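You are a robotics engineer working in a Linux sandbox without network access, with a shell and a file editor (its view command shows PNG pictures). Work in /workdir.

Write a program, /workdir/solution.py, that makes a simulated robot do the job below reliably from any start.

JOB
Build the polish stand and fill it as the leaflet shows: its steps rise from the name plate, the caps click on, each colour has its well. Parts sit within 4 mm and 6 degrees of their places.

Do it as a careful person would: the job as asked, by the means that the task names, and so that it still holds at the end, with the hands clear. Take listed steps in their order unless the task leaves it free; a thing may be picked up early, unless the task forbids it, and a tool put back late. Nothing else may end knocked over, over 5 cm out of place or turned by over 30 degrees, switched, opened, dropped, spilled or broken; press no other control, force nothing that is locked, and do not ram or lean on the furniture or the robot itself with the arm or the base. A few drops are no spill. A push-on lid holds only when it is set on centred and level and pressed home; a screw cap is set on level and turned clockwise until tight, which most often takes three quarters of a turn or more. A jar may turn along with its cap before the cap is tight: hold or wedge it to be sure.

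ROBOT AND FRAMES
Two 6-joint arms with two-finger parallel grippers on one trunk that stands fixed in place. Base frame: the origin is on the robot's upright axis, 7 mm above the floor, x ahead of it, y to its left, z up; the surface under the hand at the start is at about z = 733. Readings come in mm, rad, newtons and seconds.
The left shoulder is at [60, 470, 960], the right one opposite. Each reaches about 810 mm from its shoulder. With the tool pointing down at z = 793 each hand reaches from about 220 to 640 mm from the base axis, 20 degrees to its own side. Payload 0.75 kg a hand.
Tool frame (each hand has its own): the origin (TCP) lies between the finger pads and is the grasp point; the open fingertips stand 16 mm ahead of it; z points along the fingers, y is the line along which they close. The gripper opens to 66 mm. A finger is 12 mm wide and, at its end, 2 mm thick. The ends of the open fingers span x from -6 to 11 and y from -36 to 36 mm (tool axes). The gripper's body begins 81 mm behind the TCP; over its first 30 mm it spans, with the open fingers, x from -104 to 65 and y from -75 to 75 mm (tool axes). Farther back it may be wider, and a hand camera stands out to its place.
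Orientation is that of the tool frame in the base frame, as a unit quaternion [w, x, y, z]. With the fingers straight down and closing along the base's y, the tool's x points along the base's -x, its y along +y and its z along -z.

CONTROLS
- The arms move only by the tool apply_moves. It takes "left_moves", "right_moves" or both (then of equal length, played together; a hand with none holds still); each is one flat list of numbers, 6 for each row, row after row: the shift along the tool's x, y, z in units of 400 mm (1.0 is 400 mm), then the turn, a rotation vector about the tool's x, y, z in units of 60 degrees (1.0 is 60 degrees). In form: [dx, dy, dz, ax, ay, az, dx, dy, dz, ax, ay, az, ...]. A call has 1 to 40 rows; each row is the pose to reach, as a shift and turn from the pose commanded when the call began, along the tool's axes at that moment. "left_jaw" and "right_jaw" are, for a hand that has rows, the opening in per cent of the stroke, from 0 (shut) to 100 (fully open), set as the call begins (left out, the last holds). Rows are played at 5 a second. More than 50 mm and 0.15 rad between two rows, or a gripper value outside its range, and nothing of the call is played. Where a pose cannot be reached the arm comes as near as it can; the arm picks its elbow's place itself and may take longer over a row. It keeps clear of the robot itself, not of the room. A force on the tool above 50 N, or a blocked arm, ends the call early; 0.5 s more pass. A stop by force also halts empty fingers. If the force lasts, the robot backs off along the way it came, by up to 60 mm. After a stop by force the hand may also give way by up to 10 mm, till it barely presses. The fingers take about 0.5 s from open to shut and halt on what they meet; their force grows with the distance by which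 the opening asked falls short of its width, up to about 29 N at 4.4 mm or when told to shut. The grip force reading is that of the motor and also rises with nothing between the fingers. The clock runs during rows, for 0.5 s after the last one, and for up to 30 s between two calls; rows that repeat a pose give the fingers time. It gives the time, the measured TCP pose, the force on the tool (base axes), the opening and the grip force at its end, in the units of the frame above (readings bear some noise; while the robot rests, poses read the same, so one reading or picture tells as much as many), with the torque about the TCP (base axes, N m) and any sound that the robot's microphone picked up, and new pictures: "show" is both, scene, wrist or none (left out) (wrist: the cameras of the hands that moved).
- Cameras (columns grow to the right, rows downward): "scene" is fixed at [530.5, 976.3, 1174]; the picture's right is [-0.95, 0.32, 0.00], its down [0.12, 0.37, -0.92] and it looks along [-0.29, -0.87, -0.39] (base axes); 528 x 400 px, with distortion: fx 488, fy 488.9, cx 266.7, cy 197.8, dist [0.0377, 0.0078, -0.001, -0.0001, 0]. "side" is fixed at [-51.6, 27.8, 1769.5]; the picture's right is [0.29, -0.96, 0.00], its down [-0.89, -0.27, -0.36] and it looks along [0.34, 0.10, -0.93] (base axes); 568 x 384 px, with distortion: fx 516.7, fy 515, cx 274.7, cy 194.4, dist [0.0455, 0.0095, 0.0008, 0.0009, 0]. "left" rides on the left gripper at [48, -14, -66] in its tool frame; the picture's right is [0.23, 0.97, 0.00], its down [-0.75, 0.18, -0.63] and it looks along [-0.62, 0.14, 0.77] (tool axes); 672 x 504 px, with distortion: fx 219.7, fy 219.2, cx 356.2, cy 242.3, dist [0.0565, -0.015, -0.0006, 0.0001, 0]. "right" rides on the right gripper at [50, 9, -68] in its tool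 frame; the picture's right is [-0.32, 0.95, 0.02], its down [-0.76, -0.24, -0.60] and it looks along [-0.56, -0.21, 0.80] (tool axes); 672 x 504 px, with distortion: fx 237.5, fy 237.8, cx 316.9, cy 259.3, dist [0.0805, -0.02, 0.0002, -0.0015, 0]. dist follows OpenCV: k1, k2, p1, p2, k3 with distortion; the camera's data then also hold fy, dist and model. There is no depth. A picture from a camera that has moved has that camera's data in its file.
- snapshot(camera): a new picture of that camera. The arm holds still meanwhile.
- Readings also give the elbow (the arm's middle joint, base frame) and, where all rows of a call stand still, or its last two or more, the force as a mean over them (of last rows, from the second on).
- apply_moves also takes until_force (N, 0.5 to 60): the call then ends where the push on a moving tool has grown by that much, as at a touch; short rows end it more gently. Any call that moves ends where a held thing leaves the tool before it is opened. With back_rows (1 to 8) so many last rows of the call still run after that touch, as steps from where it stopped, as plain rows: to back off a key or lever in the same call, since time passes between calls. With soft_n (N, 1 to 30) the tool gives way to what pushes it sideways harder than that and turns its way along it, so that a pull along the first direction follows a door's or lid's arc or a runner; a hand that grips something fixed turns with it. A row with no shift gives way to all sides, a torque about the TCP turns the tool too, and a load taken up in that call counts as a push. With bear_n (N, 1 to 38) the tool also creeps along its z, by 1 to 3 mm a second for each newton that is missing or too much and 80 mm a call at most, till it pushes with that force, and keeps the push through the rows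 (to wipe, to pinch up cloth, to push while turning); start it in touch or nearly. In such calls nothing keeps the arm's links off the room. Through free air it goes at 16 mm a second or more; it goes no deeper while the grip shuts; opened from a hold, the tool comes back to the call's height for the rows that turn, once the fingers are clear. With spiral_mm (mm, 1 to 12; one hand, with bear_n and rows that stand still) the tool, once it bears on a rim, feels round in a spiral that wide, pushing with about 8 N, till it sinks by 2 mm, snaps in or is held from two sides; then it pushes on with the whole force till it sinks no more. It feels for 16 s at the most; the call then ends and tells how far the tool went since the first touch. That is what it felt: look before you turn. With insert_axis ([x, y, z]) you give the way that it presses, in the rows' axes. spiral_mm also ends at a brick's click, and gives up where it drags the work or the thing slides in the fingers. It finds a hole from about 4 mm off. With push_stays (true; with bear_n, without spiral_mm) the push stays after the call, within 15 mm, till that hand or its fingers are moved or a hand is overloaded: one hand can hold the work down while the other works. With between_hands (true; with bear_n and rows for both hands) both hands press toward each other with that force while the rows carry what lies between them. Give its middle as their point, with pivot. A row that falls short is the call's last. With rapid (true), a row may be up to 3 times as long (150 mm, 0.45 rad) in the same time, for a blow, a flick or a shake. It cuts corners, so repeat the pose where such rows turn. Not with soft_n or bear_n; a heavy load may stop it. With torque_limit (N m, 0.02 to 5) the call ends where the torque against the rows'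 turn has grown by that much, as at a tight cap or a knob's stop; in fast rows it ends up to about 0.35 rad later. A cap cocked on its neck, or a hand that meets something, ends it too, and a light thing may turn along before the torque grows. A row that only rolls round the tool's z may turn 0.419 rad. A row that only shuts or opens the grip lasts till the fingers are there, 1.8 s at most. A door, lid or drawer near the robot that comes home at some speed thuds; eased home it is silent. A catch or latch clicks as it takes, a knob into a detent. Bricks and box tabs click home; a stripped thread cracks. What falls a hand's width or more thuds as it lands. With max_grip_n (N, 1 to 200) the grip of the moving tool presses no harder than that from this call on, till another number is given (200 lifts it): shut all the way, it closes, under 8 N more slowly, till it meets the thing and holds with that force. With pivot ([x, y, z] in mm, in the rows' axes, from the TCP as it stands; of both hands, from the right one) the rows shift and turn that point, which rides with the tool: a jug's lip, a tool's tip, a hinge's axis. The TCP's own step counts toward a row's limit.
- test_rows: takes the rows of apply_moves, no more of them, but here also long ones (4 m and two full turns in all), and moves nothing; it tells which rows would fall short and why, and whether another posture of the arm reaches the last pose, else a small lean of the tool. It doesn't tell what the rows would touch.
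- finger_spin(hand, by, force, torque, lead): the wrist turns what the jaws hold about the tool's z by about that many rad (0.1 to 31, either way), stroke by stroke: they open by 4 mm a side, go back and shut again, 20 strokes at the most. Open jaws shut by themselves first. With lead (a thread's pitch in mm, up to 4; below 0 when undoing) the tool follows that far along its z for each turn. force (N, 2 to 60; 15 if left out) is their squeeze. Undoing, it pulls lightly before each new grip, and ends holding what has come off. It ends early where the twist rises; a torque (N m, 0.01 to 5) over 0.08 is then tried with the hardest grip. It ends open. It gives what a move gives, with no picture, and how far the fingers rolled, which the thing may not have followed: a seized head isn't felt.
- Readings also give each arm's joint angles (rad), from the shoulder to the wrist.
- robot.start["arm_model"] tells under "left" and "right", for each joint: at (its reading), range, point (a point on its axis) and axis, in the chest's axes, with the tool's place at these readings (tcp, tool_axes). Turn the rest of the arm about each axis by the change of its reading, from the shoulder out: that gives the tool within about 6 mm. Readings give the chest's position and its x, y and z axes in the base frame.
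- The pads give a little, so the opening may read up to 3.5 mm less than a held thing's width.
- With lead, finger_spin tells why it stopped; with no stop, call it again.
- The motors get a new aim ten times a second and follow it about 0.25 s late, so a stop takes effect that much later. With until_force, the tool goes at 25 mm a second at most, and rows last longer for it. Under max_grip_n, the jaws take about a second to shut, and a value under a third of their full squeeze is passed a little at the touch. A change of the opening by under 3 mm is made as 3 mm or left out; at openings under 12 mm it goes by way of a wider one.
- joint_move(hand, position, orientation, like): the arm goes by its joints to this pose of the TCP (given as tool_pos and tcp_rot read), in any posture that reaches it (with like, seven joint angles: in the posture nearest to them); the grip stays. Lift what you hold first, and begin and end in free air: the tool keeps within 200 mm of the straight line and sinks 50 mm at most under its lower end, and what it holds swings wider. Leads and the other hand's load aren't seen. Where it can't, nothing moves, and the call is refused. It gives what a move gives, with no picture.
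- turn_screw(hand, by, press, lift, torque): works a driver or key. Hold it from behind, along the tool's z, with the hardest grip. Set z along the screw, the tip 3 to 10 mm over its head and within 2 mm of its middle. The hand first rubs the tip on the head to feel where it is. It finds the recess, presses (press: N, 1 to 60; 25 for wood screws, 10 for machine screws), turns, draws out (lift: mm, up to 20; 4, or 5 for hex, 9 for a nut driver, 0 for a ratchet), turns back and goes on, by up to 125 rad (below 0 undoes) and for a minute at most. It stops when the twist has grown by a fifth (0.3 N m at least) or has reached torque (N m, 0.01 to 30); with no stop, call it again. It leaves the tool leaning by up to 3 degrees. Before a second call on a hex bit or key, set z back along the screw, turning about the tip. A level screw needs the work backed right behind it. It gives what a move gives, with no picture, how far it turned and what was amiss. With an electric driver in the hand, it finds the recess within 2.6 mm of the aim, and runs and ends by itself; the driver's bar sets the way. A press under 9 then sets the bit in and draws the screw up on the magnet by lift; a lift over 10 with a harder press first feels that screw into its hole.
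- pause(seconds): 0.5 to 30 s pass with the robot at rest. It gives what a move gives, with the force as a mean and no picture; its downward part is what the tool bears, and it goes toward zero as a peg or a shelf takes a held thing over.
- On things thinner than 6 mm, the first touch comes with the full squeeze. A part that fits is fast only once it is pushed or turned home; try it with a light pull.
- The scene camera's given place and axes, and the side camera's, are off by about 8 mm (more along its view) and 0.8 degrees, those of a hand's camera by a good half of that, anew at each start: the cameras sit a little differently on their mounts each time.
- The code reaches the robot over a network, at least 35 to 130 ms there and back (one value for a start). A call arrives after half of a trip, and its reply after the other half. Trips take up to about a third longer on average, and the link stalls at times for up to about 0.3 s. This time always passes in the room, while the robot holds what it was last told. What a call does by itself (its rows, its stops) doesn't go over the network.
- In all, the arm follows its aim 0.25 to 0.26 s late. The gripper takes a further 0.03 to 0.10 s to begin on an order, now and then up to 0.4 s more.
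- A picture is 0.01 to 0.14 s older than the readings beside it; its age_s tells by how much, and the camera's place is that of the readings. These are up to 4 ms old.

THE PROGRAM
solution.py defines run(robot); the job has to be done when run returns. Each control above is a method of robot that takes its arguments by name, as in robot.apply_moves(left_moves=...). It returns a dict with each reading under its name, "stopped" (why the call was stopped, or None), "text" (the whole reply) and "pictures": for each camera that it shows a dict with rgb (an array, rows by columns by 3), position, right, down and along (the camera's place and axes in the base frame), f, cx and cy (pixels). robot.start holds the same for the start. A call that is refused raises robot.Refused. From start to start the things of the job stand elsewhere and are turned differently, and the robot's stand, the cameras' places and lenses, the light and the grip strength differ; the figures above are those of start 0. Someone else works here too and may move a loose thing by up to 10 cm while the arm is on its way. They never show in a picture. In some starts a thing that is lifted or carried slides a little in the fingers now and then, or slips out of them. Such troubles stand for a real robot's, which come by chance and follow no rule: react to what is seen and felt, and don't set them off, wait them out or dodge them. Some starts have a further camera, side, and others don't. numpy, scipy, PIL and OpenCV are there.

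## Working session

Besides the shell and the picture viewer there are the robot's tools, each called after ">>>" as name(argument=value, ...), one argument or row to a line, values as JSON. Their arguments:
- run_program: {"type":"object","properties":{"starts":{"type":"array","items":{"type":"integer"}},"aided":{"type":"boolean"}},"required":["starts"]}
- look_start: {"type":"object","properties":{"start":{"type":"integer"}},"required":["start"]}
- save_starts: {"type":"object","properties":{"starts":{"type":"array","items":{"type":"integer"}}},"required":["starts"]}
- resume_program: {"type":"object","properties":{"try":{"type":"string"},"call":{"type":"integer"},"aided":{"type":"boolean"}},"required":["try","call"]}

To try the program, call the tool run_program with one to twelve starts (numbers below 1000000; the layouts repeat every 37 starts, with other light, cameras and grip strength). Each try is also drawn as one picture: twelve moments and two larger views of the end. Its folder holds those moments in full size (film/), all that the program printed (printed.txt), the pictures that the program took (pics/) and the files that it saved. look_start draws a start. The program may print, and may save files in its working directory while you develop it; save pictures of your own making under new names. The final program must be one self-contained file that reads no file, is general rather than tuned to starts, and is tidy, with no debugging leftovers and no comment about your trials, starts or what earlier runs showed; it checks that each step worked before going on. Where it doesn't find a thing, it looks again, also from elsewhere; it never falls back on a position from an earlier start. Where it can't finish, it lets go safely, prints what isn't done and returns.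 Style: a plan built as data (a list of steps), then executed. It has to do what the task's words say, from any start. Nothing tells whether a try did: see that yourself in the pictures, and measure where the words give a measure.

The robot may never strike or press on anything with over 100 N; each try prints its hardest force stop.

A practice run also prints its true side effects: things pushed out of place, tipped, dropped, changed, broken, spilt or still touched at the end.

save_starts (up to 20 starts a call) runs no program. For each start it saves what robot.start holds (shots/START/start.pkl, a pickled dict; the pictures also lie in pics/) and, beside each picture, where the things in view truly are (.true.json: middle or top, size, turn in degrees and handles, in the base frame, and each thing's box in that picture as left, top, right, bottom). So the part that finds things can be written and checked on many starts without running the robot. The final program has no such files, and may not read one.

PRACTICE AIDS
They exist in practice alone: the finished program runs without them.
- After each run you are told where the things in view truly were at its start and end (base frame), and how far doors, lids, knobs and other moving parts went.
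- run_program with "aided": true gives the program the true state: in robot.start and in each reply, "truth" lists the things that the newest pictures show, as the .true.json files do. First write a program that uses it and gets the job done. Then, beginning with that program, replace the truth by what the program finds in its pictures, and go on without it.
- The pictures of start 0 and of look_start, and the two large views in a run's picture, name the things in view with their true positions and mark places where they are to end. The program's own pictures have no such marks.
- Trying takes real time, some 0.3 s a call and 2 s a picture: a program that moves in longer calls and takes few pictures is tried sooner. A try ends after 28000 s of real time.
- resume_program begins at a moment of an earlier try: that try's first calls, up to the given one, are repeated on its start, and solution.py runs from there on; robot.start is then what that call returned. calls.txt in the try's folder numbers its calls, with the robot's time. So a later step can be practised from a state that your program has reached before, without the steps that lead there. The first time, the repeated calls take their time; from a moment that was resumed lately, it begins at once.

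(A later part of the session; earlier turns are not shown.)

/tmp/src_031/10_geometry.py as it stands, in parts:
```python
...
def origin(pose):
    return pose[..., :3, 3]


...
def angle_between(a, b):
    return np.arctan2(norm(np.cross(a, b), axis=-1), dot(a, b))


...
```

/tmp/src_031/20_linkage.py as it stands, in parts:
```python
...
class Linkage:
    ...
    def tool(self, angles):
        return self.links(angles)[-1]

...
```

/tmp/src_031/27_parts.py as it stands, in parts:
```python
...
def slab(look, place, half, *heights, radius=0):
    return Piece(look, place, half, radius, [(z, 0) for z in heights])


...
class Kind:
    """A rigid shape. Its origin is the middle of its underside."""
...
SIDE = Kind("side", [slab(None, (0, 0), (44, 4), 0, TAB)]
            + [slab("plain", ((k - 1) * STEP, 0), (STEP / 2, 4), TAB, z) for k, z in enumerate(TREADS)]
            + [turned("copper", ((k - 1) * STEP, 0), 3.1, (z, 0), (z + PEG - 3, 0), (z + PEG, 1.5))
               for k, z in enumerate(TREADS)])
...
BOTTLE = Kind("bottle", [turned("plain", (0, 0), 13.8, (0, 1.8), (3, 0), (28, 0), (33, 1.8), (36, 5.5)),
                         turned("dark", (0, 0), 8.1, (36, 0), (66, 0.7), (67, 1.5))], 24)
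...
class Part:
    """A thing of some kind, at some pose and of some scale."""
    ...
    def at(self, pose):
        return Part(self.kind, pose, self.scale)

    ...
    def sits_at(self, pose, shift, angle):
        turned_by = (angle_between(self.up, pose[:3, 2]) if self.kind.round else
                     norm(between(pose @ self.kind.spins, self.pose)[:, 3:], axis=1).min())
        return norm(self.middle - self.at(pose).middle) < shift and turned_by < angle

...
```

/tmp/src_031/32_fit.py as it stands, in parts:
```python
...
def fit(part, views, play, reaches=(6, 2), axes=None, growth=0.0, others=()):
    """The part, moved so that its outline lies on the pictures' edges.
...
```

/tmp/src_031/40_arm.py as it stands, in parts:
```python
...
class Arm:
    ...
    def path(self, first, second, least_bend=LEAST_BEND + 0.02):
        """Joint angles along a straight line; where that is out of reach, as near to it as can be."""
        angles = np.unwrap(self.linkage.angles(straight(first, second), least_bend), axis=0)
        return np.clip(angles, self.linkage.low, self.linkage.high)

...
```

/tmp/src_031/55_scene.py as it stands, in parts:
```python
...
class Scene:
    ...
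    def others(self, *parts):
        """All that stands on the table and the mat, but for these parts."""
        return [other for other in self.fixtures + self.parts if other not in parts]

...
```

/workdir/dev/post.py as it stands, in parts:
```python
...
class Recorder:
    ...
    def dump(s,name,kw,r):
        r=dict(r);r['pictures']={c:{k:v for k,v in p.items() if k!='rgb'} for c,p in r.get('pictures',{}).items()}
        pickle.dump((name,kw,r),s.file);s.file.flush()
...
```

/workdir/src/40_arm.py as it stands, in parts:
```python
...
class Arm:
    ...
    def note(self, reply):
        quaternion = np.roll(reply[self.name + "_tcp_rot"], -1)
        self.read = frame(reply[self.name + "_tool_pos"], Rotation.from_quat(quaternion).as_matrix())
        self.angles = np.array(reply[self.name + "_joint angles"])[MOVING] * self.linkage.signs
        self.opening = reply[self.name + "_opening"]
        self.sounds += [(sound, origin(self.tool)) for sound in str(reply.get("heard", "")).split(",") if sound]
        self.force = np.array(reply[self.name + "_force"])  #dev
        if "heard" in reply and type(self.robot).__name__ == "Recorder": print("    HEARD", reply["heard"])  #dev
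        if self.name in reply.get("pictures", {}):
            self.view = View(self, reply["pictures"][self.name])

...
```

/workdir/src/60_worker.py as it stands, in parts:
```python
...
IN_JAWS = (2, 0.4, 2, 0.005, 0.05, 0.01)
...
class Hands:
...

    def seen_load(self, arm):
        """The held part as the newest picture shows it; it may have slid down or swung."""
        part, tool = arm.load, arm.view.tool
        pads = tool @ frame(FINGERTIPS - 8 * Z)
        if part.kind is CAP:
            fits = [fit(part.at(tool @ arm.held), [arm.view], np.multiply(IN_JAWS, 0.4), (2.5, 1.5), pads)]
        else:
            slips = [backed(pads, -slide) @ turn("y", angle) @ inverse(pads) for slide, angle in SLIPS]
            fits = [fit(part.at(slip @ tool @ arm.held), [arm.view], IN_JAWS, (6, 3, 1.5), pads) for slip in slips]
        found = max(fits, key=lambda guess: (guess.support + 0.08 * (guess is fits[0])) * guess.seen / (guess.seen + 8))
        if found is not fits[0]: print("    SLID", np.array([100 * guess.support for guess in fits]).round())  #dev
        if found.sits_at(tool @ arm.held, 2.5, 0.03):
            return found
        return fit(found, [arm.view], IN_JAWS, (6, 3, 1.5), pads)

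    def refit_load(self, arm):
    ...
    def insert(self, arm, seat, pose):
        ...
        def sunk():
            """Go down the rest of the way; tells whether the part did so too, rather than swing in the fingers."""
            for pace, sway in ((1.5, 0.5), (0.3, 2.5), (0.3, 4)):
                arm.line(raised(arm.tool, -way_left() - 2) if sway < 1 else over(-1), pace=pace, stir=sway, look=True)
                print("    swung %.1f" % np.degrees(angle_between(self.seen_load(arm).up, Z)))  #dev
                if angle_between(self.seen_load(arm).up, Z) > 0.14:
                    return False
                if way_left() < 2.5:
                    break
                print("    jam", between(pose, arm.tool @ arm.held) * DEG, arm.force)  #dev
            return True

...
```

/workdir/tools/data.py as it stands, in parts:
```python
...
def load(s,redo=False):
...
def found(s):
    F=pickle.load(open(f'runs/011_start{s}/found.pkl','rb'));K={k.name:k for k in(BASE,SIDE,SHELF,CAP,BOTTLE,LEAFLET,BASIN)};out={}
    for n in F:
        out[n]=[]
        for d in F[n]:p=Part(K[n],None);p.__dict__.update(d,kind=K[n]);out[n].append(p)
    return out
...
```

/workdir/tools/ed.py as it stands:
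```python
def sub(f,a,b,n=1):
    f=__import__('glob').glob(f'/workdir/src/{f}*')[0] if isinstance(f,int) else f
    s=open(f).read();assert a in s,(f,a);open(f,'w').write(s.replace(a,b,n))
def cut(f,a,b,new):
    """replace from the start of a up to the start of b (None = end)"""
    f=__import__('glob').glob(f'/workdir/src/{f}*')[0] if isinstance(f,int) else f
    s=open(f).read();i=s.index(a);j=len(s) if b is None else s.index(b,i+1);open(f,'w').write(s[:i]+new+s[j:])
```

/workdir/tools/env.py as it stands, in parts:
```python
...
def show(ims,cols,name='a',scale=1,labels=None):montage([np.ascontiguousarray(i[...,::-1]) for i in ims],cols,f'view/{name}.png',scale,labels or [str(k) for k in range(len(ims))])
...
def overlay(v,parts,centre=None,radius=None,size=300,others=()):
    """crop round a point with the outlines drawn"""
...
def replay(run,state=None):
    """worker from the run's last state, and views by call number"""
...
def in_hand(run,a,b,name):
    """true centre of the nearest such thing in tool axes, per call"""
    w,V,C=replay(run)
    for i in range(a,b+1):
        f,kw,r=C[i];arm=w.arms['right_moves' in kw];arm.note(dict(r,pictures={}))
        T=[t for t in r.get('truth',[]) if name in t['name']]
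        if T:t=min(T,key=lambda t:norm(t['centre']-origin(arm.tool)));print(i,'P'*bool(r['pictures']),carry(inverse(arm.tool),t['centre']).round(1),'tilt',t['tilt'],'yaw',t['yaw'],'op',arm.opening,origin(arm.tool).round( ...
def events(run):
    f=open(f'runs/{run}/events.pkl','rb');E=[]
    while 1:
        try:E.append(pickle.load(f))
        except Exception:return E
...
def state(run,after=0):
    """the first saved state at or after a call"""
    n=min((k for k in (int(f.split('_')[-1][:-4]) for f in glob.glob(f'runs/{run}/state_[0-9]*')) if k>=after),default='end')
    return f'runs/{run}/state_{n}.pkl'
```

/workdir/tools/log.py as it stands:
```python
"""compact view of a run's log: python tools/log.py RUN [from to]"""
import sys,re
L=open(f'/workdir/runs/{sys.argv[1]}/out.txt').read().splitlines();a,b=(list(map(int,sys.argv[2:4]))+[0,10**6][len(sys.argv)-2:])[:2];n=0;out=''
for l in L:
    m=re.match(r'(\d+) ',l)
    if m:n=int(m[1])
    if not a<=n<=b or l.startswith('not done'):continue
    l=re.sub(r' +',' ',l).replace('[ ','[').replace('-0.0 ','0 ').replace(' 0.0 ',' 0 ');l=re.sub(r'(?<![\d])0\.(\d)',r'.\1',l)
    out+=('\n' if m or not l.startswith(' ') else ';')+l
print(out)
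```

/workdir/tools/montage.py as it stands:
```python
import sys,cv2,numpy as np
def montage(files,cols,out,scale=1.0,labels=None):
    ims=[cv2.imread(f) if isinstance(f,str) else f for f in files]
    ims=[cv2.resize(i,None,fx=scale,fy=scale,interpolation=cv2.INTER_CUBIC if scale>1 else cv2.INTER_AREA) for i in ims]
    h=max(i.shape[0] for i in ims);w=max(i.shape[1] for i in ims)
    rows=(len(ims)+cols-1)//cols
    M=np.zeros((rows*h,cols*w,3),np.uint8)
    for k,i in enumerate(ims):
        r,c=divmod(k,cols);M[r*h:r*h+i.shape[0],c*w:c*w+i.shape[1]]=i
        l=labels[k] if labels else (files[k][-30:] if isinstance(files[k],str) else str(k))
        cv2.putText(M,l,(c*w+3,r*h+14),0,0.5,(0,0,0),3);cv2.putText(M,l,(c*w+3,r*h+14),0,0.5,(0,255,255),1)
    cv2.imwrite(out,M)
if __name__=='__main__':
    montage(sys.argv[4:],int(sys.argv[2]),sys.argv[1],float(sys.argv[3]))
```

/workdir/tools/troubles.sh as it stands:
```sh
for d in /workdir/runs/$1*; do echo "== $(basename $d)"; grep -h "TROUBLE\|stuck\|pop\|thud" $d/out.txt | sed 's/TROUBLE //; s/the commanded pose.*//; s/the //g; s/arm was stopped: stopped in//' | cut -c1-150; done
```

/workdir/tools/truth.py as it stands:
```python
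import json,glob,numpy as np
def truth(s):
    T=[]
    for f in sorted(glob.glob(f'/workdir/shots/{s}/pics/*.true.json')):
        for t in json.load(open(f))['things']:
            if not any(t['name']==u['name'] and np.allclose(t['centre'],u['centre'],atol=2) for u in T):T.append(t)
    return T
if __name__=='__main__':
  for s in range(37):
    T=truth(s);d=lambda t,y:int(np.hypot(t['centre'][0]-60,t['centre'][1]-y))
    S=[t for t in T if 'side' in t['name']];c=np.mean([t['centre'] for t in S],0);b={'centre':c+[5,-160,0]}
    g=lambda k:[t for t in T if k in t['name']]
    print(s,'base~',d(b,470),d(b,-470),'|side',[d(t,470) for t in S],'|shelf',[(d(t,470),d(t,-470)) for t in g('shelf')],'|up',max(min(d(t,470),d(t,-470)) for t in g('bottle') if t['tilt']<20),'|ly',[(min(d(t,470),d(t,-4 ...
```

```bash
cd /workdir && sh tools/troubles.sh 032 | cut -c1-150 | uniq -f1; grep -h swung runs/032_*/out.txt | awk '{print int($2)}' | sort -n | uniq -c | tr '\n' ';'; echo; python tools/log.py 032_start501 100 230 | grep -A6 "top shelf cpu" | cut -c1-900 | head -14
```

```text
== 032_start44
323  put on left cap of top shelf: cap does not go in
== 032_start500
416  put in left bottle of middle shelf: bottle does not go in
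== 032_start501
130  fit top shelf: left arm stopped in row 9 (left hand): held thing left tool; 
171  fit top shelf: it is not to be found
254  fit top shelf: there is no way to get it there
294  fit top shelf: it is not to be found
== 032_start502
223  put on right cap of middle shelf: cap is not where it was
== 032_start503
50  lay parts out: right arm stopped in row 6 (right hand): held thing left tool; 
173  fit bottom shelf: shelf is not where it was
424  put in middle bottle of top shelf: bottle does not go in
513  put in left bottle of middle shelf: bottle does not go in
576  put in middle bottle of middle shelf: bottle does not go in
== 032_start505
152  fit bottom shelf: shelf does not sit right
351  put in left bottle of top shelf: bottle does not go in
== 032_start506
== 032_start508
427  put in left bottle of top shelf: bottle does not go in
== 032_start510
54  lay parts out: bottle is not where it was
364  put on left cap of top shelf: cap is not where it was
== 032_start511
166  put on right cap of bottom shelf: cap does not go in
== 032_start523
91  fit right side: side does not sit right
368  put in right bottle of top shelf: bottle does not go in
== 032_start528
63  lay parts out: right arm stopped in row 3 (right hand): held thing left tool; 
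131  lay parts out: right arm stopped in row 6 (right hand): held thing left tool; 
244  fit left side: side does not go in
283  fit left side: it is not to be found
     77 0;     31 1;     10 2;      7 3;      6 4;      8 5;     15 6;      6 7;     21 8;     10 9;     12 10;      4 11;      1 12;      1 13;      1 14;
123 STEP fit the top shelf cpu 26
123 HOP shelf [322.1 -120.1 755.6] yaw 5.2 tilt .1 s .970 sup .87 n 1250 1.6 l g[0 25 6] w42 t15>15 [470 99 837]; refit shelf [-.3 -.3 .1 0 .0 -.0] .95 217; refit shelf [.0 .1 .1 .1 0 .0] .94 235; closed 40.0 [.8 -2.7 1.3 -.2 -.1 .3]; [] 31.833901930138335
130 TROUBLE fit the top shelf: the left arm stopped in row 9 (left hand): the held thing left the tool; the commanded pose is now the measured one
130 STEP find the parts cpu 27; stand [.7 .2 .1 0 -.1 -.0] .58 1431; refit shelf [0 .4 .3 -.1 -.2 -.1] .38 607; refit bottle [1.1 0 -.2 .1 -.3 .4] .72 60; refit bottle [3.5 -3.8 .3 0 -.1 -.1] .41 15; stand [.0 0 0 0 0 -.0] .59 1672; refit bottle [-3.7 4.0 -.3 0 .2 -.6] .63 126; refit cap [.8 -.1 0 0 0 .2] .54 10
171 STOCK 34 [0, 1, 0, 0]
171 STEP fit the top shelf cpu 42
171 TROUBLE fit the top shelf: it is not to be found
171 STEP find the parts cpu 42; stand [.1 0 -.2 0 -.1 -.0] .57 1422; refit shelf [.0 .6 .4 -.1 -.2 -.1] .39 610; refit bottle [.2 0 -.2 0 0 -.1] .72 60; refit bottle [3.2 -3.1 .2 0 -.1 .1] .35 16; stand [0 0 0 0 0 .0] .58 1720; refit shelf [0 .5 .4 -.1 -.2 -.1] .39 741; refit bottle [.0 .1 0 .1 0 -.1] .38 211; refit bottle [-3.1 3.0 .1 .1 .1 .7] .66 154; refit cap [-.9 .4 0 0 0 .1] .85 13
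211 STOCK 35 [0, 1, 0, 0]
211 STEP fit the top shelf cpu 55
211 TROUBLE fit the top shelf: it is not to be found
211 STEP find the parts cpu 55; stand [0 -.1 .2 0 0 .0] .58 1427; refit shelf [-.1 .4 .3 -.1 -.2 -.1] .40 613; refit bottle [.1 -.6 -.1 0 0 -.2] .69 61; refit bottle [2.8 -2.7 .2 0 -.1 -.0] .37 15; stand [-.1 0 0 0 0 .0] .59 1701; refit shelf [0 .4 .3 0 -.2 -.1] .37 718; refit bottle [-.2 .7 .4 -.1 -.1 .2] .38 215; refit bottle [-2.3 2.6 -.3 .1 -.2 -.7] .63 114
```

```bash
cd /workdir && cat > tools/swung.py <<'E'
from env import *
S=[]
for d in sorted(glob.glob('runs/032_*')):
    run=os.path.basename(d);w,V,C=replay(run,state(run,0));E=events(run);loads={e[0] for e in E if e[2]=='load'}
    for i in sorted(V):
        prev=[e for e in E if e[0]<i]
        if not prev or prev[-1][2]!='load' or i in loads or prev[-1][3] not in('bottle','side'):continue
        e=prev[-1];r=C[i][2]
        if r[e[1]+'_opening']>C[e[0]][2][e[1]+'_opening']+3:continue
        v=V[i];arm=v.arm;arm.load=Part({'bottle':BOTTLE,'side':SIDE}[e[3]],v.tool@e[6],e[4]);arm.held=e[6]
        T=[t for t in r.get('truth',[]) if e[3] in t['name']]
        if not T:continue
        t=min(T,key=lambda t:norm(t['centre']-arm.load.middle))
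        if norm(t['centre']-arm.load.middle)>20:continue
        f=w.seen_load(arm);a=np.degrees(angle_between(f.up,Z))
        S.append((run,i,e[3],t['tilt'],a,f.support,f.seen,overlay(v,[f,arm.load],size=220)))
pickle.dump(S,open('/tmp/swung.pkl','wb'))
print([(s[0][9:],s[1],s[2][0],s[3],round(s[4])) for s in S if s[4]>7 or s[3]>4])
B=[s for s in S if s[4]>8][::3][:12]+[s for s in S if s[4]<3 and s[2]=='bottle'][::9][:6]
show([s[-1] for s in B],6,labels=[f'{s[0][9:]} {s[1]} {s[3]} {s[4]:.0f}' for s in B])
E
./py tools/swung.py
```

```text
    SLID [69. 67. 26. 67. 78. 48. 54.]
    SLID [54. 38. 25. 54. 71. 37. 49.]
    SLID [59. 38. 27. 53. 70. 35. 44.]
    SLID [55. 41. 26. 55. 66. 34. 66.]
    SLID [55. 35. 24. 49. 61. 46. 64.]
[('44', 111, 's', 7, 5), ('44', 112, 's', 6, 5), ('44', 406, 'b', 1, 11), ('44', 411, 'b', 0, 13), ('44', 416, 'b', 1, 12), ('44', 521, 'b', 0, 11), ('500', 395, 'b', 0, 8), ('500', 400, 'b', 1, 9), ('500', 405, 'b', 0, 8), ('500', 410, 'b', 0, 8), ('500', 415, 'b', 0, 9), ('502', 365, 'b', 1, 8), ('502', 380, 'b', 5, 5), ('503', 403, 'b', 1, 12), ('503', 408, 'b', 2, 12), ('503', 413, 'b', 1, 11), ('503', 418, 'b', 1, 10), ('503', 423, 'b', 1, 12), ('503', 449, 'b', 0, 9), ('503', 454, 'b', 0, 9), ('503', 459, 'b', 0, 9), ('503', 492, 'b', 1, 9), ('503', 497, 'b', 0, 9), ('503', 502, 'b', 0, 10), ('503', 507, 'b', 0, 9), ('503', 512, 'b', 1, 11), ('503', 555, 'b', 0, 10), ('503', 560, 'b', 0, 11), ('503', 565, 'b', 0, 11), ('503', 570, 'b', 0, 10), ('503', 575, 'b', 0, 10), ('503', 601, 'b', 1, 9), ('503', 606, 'b', 0, 9), ('503', 611, 'b', 0, 10), ('503', 616, 'b', 0, 11), ('503', 621, 'b', 1, 9), ('505', 114, 's', 7, 7), ('505', 115, 's', 7, 6), ('505', 330, 'b', 0, 8), ('505', 335, 'b', 1, 8), ('505', 340, 'b', 0, 9), ('505', 345, 'b', 1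, 9), ('505', 350, 'b', 0, 10), ('506', 431, 'b', 0, 9), ('506', 436, 'b', 1, 8), ('506', 441, 'b', 0, 7), ('508', 406, 'b', 0, 9), ('508', 411, 'b', 0, 10), ('508', 416, 'b', 1, 9), ('508', 421, 'b', 0, 9), ('508', 426, 'b', 0, 14), ('508', 511, 'b', 0, 8), ('510', 436, 'b', 1, 7), ('511', 430, 'b', 0, 8), ('511', 439, 'b', 0, 8), ('523', 86, 's', 7, 6), ('523', 87, 's', 7, 6), ('523', 88, 's', 6, 6), ('523', 142, 's', 6, 6), ('523', 347, 'b', 0, 8), ('523', 352, 'b', 0, 8), ('523', 357, 'b', 0, 9), ('523', 362, 'b', 0, 9), ('523', 367, 'b', 0, 9)]
```

View /workdir/view/a.png

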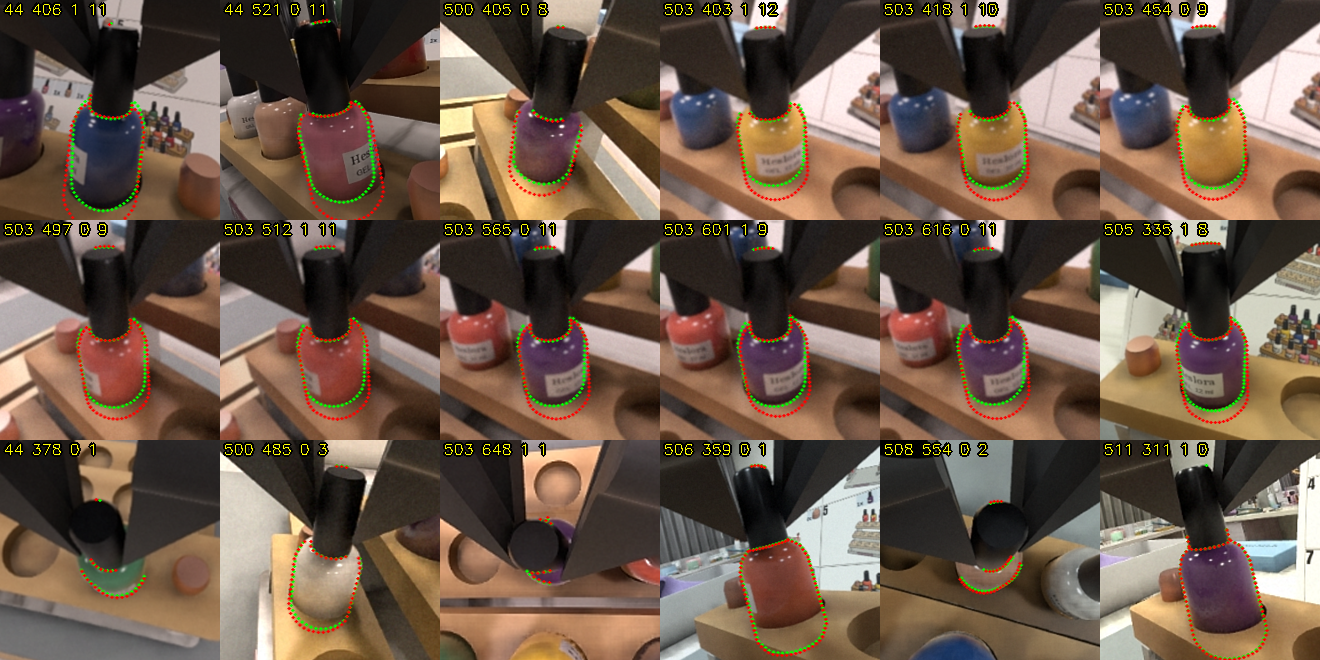

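```bash
cd /workdir && ./py - <<'E'
from ed import *
sub(60,"    def seen_load(self, arm):","    def seen_load(self, arm, others=()):")
sub(60,"""            fits = [fit(part.at(slip @ tool @ arm.held), [arm.view], IN_JAWS, (6, 3, 1.5), pads) for slip in slips]""","""            fits = [refitted(part.at(slip @ tool @ arm.held)) for slip in slips]""")
sub(60,'''        part, tool = arm.load, arm.view.tool
        pads =''','''        def refitted(guess):
            return fit(guess, [arm.view], IN_JAWS, (6, 3, 1.5), pads, others=others)

        part, tool = arm.load, arm.view.tool
        pads =''')
sub(60,'''        if found.sits_at(tool @ arm.held, 2.5, 0.03):
            return found
        return fit(found, [arm.view], IN_JAWS, (6, 3, 1.5), pads)
''','''        return found if found.sits_at(tool @ arm.held, 2.5, 0.03) else refitted(found)
''')
s=open('tools/swung.py').read()
s=s.replace("sorted(glob.glob('runs/032_*'))","sorted(glob.glob(f'runs/{sys.argv[1]}_*'))").replace("f=w.seen_load(arm);","""nx=[x for x in E if x[0]>i and x[2]=='left' and x[3]==e[3] and norm(origin(x[6])-origin(arm.load.pose))<12]
        if not nx:continue
        lid=Part(Kind('lid',[slab(None,(0,0),(60,60),-20,9 if e[3]=='bottle' else 12)]),nx[0][6],e[4])
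        f=w.seen_load(arm,[lid]);""").replace("s[4]>7 or","s[4]>4 or").replace("s[4]>8][::3]","s[4]>4]")
open('tools/swung.py','w').write(s)
E
./py tools/swung.py 032;  python tools/log.py 032_start528 44 283 | sed 's/stand [^;]*;//g;s/refit [^;]*;//g' | cut -c1-1000
```

```text
    SLID [58. 60. 31. 56. 68. 44. 46.]
[('44', 111, 's', 7, 5), ('44', 112, 's', 6, 5), ('44', 507, 'b', 1, 4), ('502', 380, 'b', 5, 2), ('503', 570, 'b', 0, 5), ('503', 621, 'b', 1, 4), ('505', 114, 's', 7, 7), ('505', 115, 's', 7, 6), ('523', 86, 's', 7, 6), ('523', 87, 's', 7, 6), ('523', 88, 's', 6, 6), ('523', 142, 's', 6, 6)]

44 STEP find the parts cpu 15; stand [0 0 -.1 0 0 -.0] .89 469
44 STOCK 36 [0, 0, 0, 0]
44 STEP lay the parts out cpu 20
44 HOP bottle [614.8 -199.3 752.7] yaw -140.8 tilt 92.5 s .982 sup .81 n 352 4.7 r g[0 0 17] w28 t13>15 [535 -217 763]L | r g[0 0 50] w16 t30>60 [510 -267 749];   closed 25.5 [-.3 .1 .2 .2 0 -.2]; load [-.3 0 .6 0 1.3 .1] .82 94; let go [.4 .8 -.6 .1 -.1 .1] seen [.3 .3 -.3 .6 -.2 -.2] .72 213
56 HOP bottle [531.9 -249.5 762.2] yaw 109.4 tilt 90.7 s .982 sup .81 n 352 2.5 r g[0 0 50] w16 t31>60 [510 -267 749];   closed 14.7 [2.7 .3 .9 0 -.5 .3]; [] 60.98725295723528
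63 TROUBLE lay the parts out: the right arm stopped in row 3 (right hand): the held thing left the tool; the commanded pose is now the measured one
63 STEP find the parts cpu 29;       refit cap [-.1 .8 0 0 0 -.1] .51 12
101 STOCK 33 [0, 0, 0, 0]
101 STEP lay the parts out cpu 32
101 HOP bottle [525.5 -268.4 762.8] yaw 154.0 tilt 91.5 s .982 sup .68 n 356 3.1 r g[0 0 17] w28 t32>60 [374 160 751];   closed 25.2 [-.7 -.6 -1.7 .1 0 .2]; load [-.8 0 .5 0 .0 -.3] .88 55; let go [.7 .7 1.3 0 .0 -.1] seen [.8 1.4 .8 1.2 -2.4 -.0] .79 213
113 HOP bottle [630.6 -61.8 753.1] yaw -150.7 tilt 91.5 s .982 sup .77 n 353 5.5 r g[0 0 17] w28 t39>37 [397 -276 764]L | r g[0 0 50] w16 t30>60 [432 -260 750];   closed 25.8 [-.9 -2.4 -.8 -.3 .2 -.4]; load [.1 0 -.9 0 0 -.1] .50 34; let go [.4 .5 .1 0 -.1 -.1] seen [1.0 -4.3 -.2 .9 .8 2.1] .78 130
125 HOP bottle [431.3 -282.5 762.8] yaw 141.0 tilt 91.3 s .982 sup .77 n 353 2.6 r g[0 0 50] w16 t31>60 [432 -260 750];   closed 15.0 [2.4 1.7 -.7 .3 -.7 .1]; [] 17.118602864693834
131 TROUBLE lay the parts out: the right arm stopped in row 6 (right hand): the held thing left the tool; the commanded pose is now the measured one
131 STEP find the parts cpu 42; stand [.6 .1 -.1 .1 0 -.0] .92 96
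140 STOCK 5 [0, 0, 0, 0]
140 STEP lay the parts out cpu 43
140 HOP bottle [434.4 -284.4 762.8] yaw 100.1 tilt 92.0 s .982 sup .88 n 258 2.8 r g[0 0 50] w16 t32>60 [432 -260 750];   closed 14.4 [1.1 .3 .2 0 -.3 -.0]; load [.4 -.3 -.9 .1 .7 -.4] .69 77; let go [.9 2.1 .2 .2 .1 .2] seen [1.9 2.8 .4 .1 -.6 -.5] .79 212
152 HOP bottle [646.1 97.8 754.8] yaw 77.6 tilt 89.5 s .982 sup .75 n 346 5.4 l g[0 0 17] w28 t27>23 [530 307 764]L | l g[0 0 49] w16 t21>75 [503 266 751];   closed 25.5 [1.2 -.4 1.3 .1 -.1 .2]; load [.0 .5 -1.6 0 1.1 .1] .65 40; let go [2.0 .5 -.1 0 -.5 .1] seen [1.1 1.5 0 .4 -1.1 .4] .53 152
165 HOP bottle [505.9 287.0 763.8] yaw 41.8 tilt 90.9 s .982 sup .75 n 346 2.6 l g[0 0 17] w28 t34>60 [503 266 751];   closed 25.5 [.4 -1.1 -.3 -.5 -.1 .1]; load [-1.4 .9 1.0 -.1 -.8 .2] .84 51; let go [.7 0 -.4 0 -.2 -.3] seen [1.5 -.9 -.8 -2.1 -1.0 -1.8] .74 211
177 STEP read the chart cpu 50; chart 3 .90 [.3 -1.0 .8 .2 0 -.1]
181 STEP fit the right side cpu 50
181 HOP side [511.0 144.7 803.2] yaw 174.3 tilt .2 s .982 sup .64 n 845 3.4 l g[36 0 72] w8 t15>15 [499 11 765] | r g[8 0 48] w8 t30>30 [491 -64 753];   closed 6.6 [1.9 -1.7 2.0 -.3 -.4 -.1]; lift [-.8 -.1 13.5 .2 .3 .1] [4.1 -3.2 -8.2]; load [-.3 -.7 -.2 .4 .1 .6] .51 143; let go [-.2 -.7 -.6 -.3 0 .3] seen [.2 -.8 -1.2 -.2 -.5 -.2] .59 269
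197 HOP side [498.6 9.7 816.6] yaw 84.3 tilt .1 s .982 sup .64 n 845 1.7 r g[8 0 48] w8 t30>30 [491 -64 753];   closed 6.6 [.3 -1.2 -1.6 -.5 -.2 .0]; lift [-.4 -1.3 13.4 -.4 .1 .1] [19.9 17.0 -5.2]; load [1.2 1.8 -2.8 -.7 1.2 .9] .69 120;  load [-1.1 .1 -.9 -.4 -1.0 .0] .67 117;  above [-1.1 .2 13.3 -.3 .1 .1]; in 4.2 [-2.5 -.1 2.1 0 .3 -.3] [-2.3 -2.6 2.7]; swung 1.3; let go [-2.0 .1 1.7 -.2 .2 -.3] seen [-1.4 -1.5 -.8 -.2 .1 -.5] .77 272; stand [-.8 -1.8 .3 0 .0 -.0] .76 19
214 STEP fit the left side cpu 52
214 HOP side [515.1 189.5 803.3] yaw 174.5 tilt .1 s .982 sup .60 n 716 1.4 l g[8 0 48] w8 t15>15 [505 84 754];   closed 6.6 [-.6 .6 -4.2 .4 .4 .1]; lift [.4 -.7 14.6 .1 0 .0] [11.4 -5.2 -5.9]; SLID [43.0 68.0 67.0 53.0 50.0 24.0 41.0]; load [6.1 -1.2 21.8 .5 .5 1.0] .68 109;  load [1.4 -.2 2.1 .3 1.2 .5] .70 112;  above [-.7 -.5 13.7 0 .3 .1]; in 4.2 [-1.4 -3.0 8.3 -.1 -.2 -.2] [7.8 -8.1 7.8]; load [-7.1 1.4 4.8 -.1 -6.4 .4] .72 112;  above [0 1.0 12.5 .2 .3 .1]; in 4.2 [1.1 -4.2 10.4 -.4 -.7 -.4] [-.3 .3 11.8]; load [-.8 .2 .3 -.1 -.6 -.1] .54 112;  above [1.2 -1.8 15.2 -.2 -.4 .1]; in 4.2 [1.6 -2.1 10.6 -.3 -.3 -.0] [-.4 .4 10.3]; load [-4.1 -2.2 -.5 .6 -5.2 -3.7] .49 113;  above [-1.5 .2 15.4 .1 .2 .0]; in 4.2 [3.6 -2.8 13.8 -.5 -1.0 .0] [11.9 -9.2 14.1]; load [-1.4 .1 -.6 0 -1.3 -.3] .55 113;  above [.9 .1 16.2 0 -.2 .1]; in 4.2 [5.3 -3.3 15.4 -.8 -1.0 .1] [11.3 -9.8 15.1]
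244 TROUBLE fit the left side: the side does not go in
244 STEP find the parts cpu 53;        refit bottle [-.6 2.9 -2.6 -.8 .4 -.3] .74 205
283 STOCK 35 [1, 0, 0, 0]
283 STEP fit the left side cpu 61
283 TROUBLE fit the left side: it is not to be found
283 STEP find the parts cpu 61;        refit cap [.2 -.7 0 .0 0 -.1] .69 15
```

```bash
cd /workdir && ./py - <<'E'
from ed import *
sub(60,'''                print("    swung %.1f" % np.degrees(angle_between(self.seen_load(arm).up, Z)))  #dev
                if angle_between(self.seen_load(arm).up, Z) > 0.14:
''','''                tilt = angle_between(self.seen_load(arm, scene.others(part)).up, Z)
                print("    swung %.1f" % np.degrees(tilt))  #dev
                if tilt > (0.07 if part.kind is SIDE else 0.14):
''')
from env import *
ims=[];L=[]
for run,a,b in (('032_start501',131,141),('032_start528',220,253)):
    w,V,C=replay(run,state(run,a))
    ks=[i for i in sorted(V) if a<=i<=b];print(ks)
    ks=ks[:3] if a<200 else [ks[0],ks[2],ks[5]]+ks[-6:]
    ims+=[V[i].rgb[::-1,::-1] for i in ks];L+=[str(k) for k in ks]
show(ims,3,scale=.66,labels=L)
in_hand('032_start528',219,252,'side')
E
```

```text
[134, 135, 136, 138, 141]
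[224, 225, 229, 233, 237, 241, 246, 247, 248, 250, 252, 253]
219  [11.1  0.7 -8.1] tilt 0 yaw 85.0 op 19.5 [503.3 191.  799.2] [-17.8  10.1   2.4]
220  [10.9  0.6 -8.1] tilt 0 yaw 85.0 op 6.6 [503.5 190.9 799.1] [12.1 -6.   5.5]
221  [10.9  0.6 -8.1] tilt 0 yaw 85.0 op 6.6 [503.5 190.9 799.1] [ 9.2 -4.6  1.2]
222  [10.4  1.  -8.4] tilt 0 yaw 85.0 op 6.6 [503.9 190.2 813.7] [11.4 -5.2 -5.9]
223  [16.8  0.3 20. ] tilt 2 yaw 84.0 op 3.6 [503.3 190.2 829.8] [ 6.3 -3.5 -7.3]
224 P [15.5  0.1 20.5] tilt 2 yaw -96.0 op 3.6 [514.6  82.8 840.9] [ 2.2 -1.4  3.9]
225 P [14.7 -0.4 20.5] tilt 2 yaw -96.0 op 3.6 [516.8  83.5 846.7] [ 16.1 -14.6  -4.3]
226  [15.6 -0.2 20.9] tilt 1 yaw -95.0 op 3.6 [516.1  83.3 843.4] [ 18.2 -15.8  -3.5]
227  [13.   0.5 20.2] tilt 7 yaw -96.0 op 3.3 [514.5  80.8 838.1] [ 7.8 -8.1  7.8]
228  [13.4 -0.1 20.6] tilt 7 yaw -95.0 op 3.3 [512.9  80.3 856.6] [ 2.3 -1.9 -8.5]
229 P [13.8  0.  20.4] tilt 6 yaw -95.0 op 3.3 [515.5  82.2 846.4] [ 1.7 -2.8  3.4]
230  [13.  -0.3 21. ] tilt 1 yaw -95.0 op 3.3 [517.1  84.4 842.9] [-16.8  14.8  -1.3]
231  [14.1  1.3 19.6] tilt 4 yaw -92.0 op 3.0 [516.9  79.9 841. ] [-0.3  0.3 11.8]
232  [14.1  0.8 20.2] tilt 4 yaw -92.0 op 3.0 [516.   81.2 856.5] [ 4.1 -2.3 -6.9]
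233 P [13.8  0.6 20.4] tilt 3 yaw -92.0 op 3.0 [515.9  82.5 849.5] [ 0.5 -0.4  4. ]
234  [14.2  0.5 20.4] tilt 3 yaw -92.0 op 3.0 [517.3  81.7 845.6] [-8.5  6.7  1.4]
235  [14.4 -0.3 19.7] tilt 1 yaw -88.0 op 2.7 [517.7  81.5 841. ] [-0.4  0.4 10.3]
236  [14.3 -0.3 19.4] tilt 1 yaw -88.0 op 2.7 [516.7  82.5 856.6] [ 2.9 -3.1 -7.7]
237 P [13.7  0.3 19.9] tilt 1 yaw -88.0 op 2.7 [515.1  83.7 847.9] [ 3.1 -3.6  2.8]
238  [13.4 -0.4 19.3] tilt 6 yaw -92.0 op 2.7 [518.8  83.2 843.3] [-18.6  14.4   0.1]
239  [14.4 -0.  19.6] tilt 4 yaw -91.0 op 2.7 [522.2  80.9 841.9] [11.9 -9.2 14.1]
240  [14.1  0.2 19.6] tilt 4 yaw -92.0 op 2.7 [521.9  80.7 857.9] [ 22.6 -18.7  -1.5]
241 P [13.8  0.7 19.9] tilt 5 yaw -91.0 op 2.7 [520.   83.1 843.8] [ 4.9 -4.5  2.6]
242  [14.3 -0.4 19.2] tilt 6 yaw -92.0 op 2.4 [521.  83. 843.] [-17.7  13.9   1.2]
243  [14.   0.3 19.5] tilt 5 yaw -92.0 op 2.4 [524.2  80.7 842.5] [11.3 -9.8 15.1]
244  [14.2 -0.1 19.1] tilt 5 yaw -92.0 op 2.4 [524.6  80.  852.1] [ 2.5 -2.1  0.7]
245  [14.2 -0.1 19.1] tilt 5 yaw -92.0 op 2.4 [524.6  80.  852.1] [ 2.8 -3.   1.1]
246 P [-44.9 -23.2 113.1] tilt 27 yaw -96.0 op 66.0 [525.4 156.1 887.2] [18.  -7.3 -2.3]
247 P [-19.1 -26.4  98.8] tilt 27 yaw -96.0 op 66.0 [459.4 117.3 886.9] [10.  -8.6 -3.5]
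248 P [-4.3 -7.  90.9] tilt 27 yaw -96.0 op 66.0 [457.1  42.2 887.7] [-12.5  17.7  -0.4]
249  [-177.1 -410.9  250.1] tilt 27 yaw -96.0 op 66.0 [ 326.3  471.5 1062. ] [ 8.5 -0.8  2.8]
250 P [66.4 29.6 11.2] tilt 0 yaw -96.0 op 65.7 [520.1 -26.7 861.9] [-12.1  -8.6   2.3]
251  [-161.7  403.3  254.3] tilt 0 yaw -96.0 op 65.7 [ 329.8 -469.2 1061.7] [ 9.2 -0.9  2.5]
252 P [ 412.3  -77.7 -187.5] tilt 27 yaw -96.0 op 66.0 [360.3 474.4 952.3] [0.3 0.6 3. ]
```

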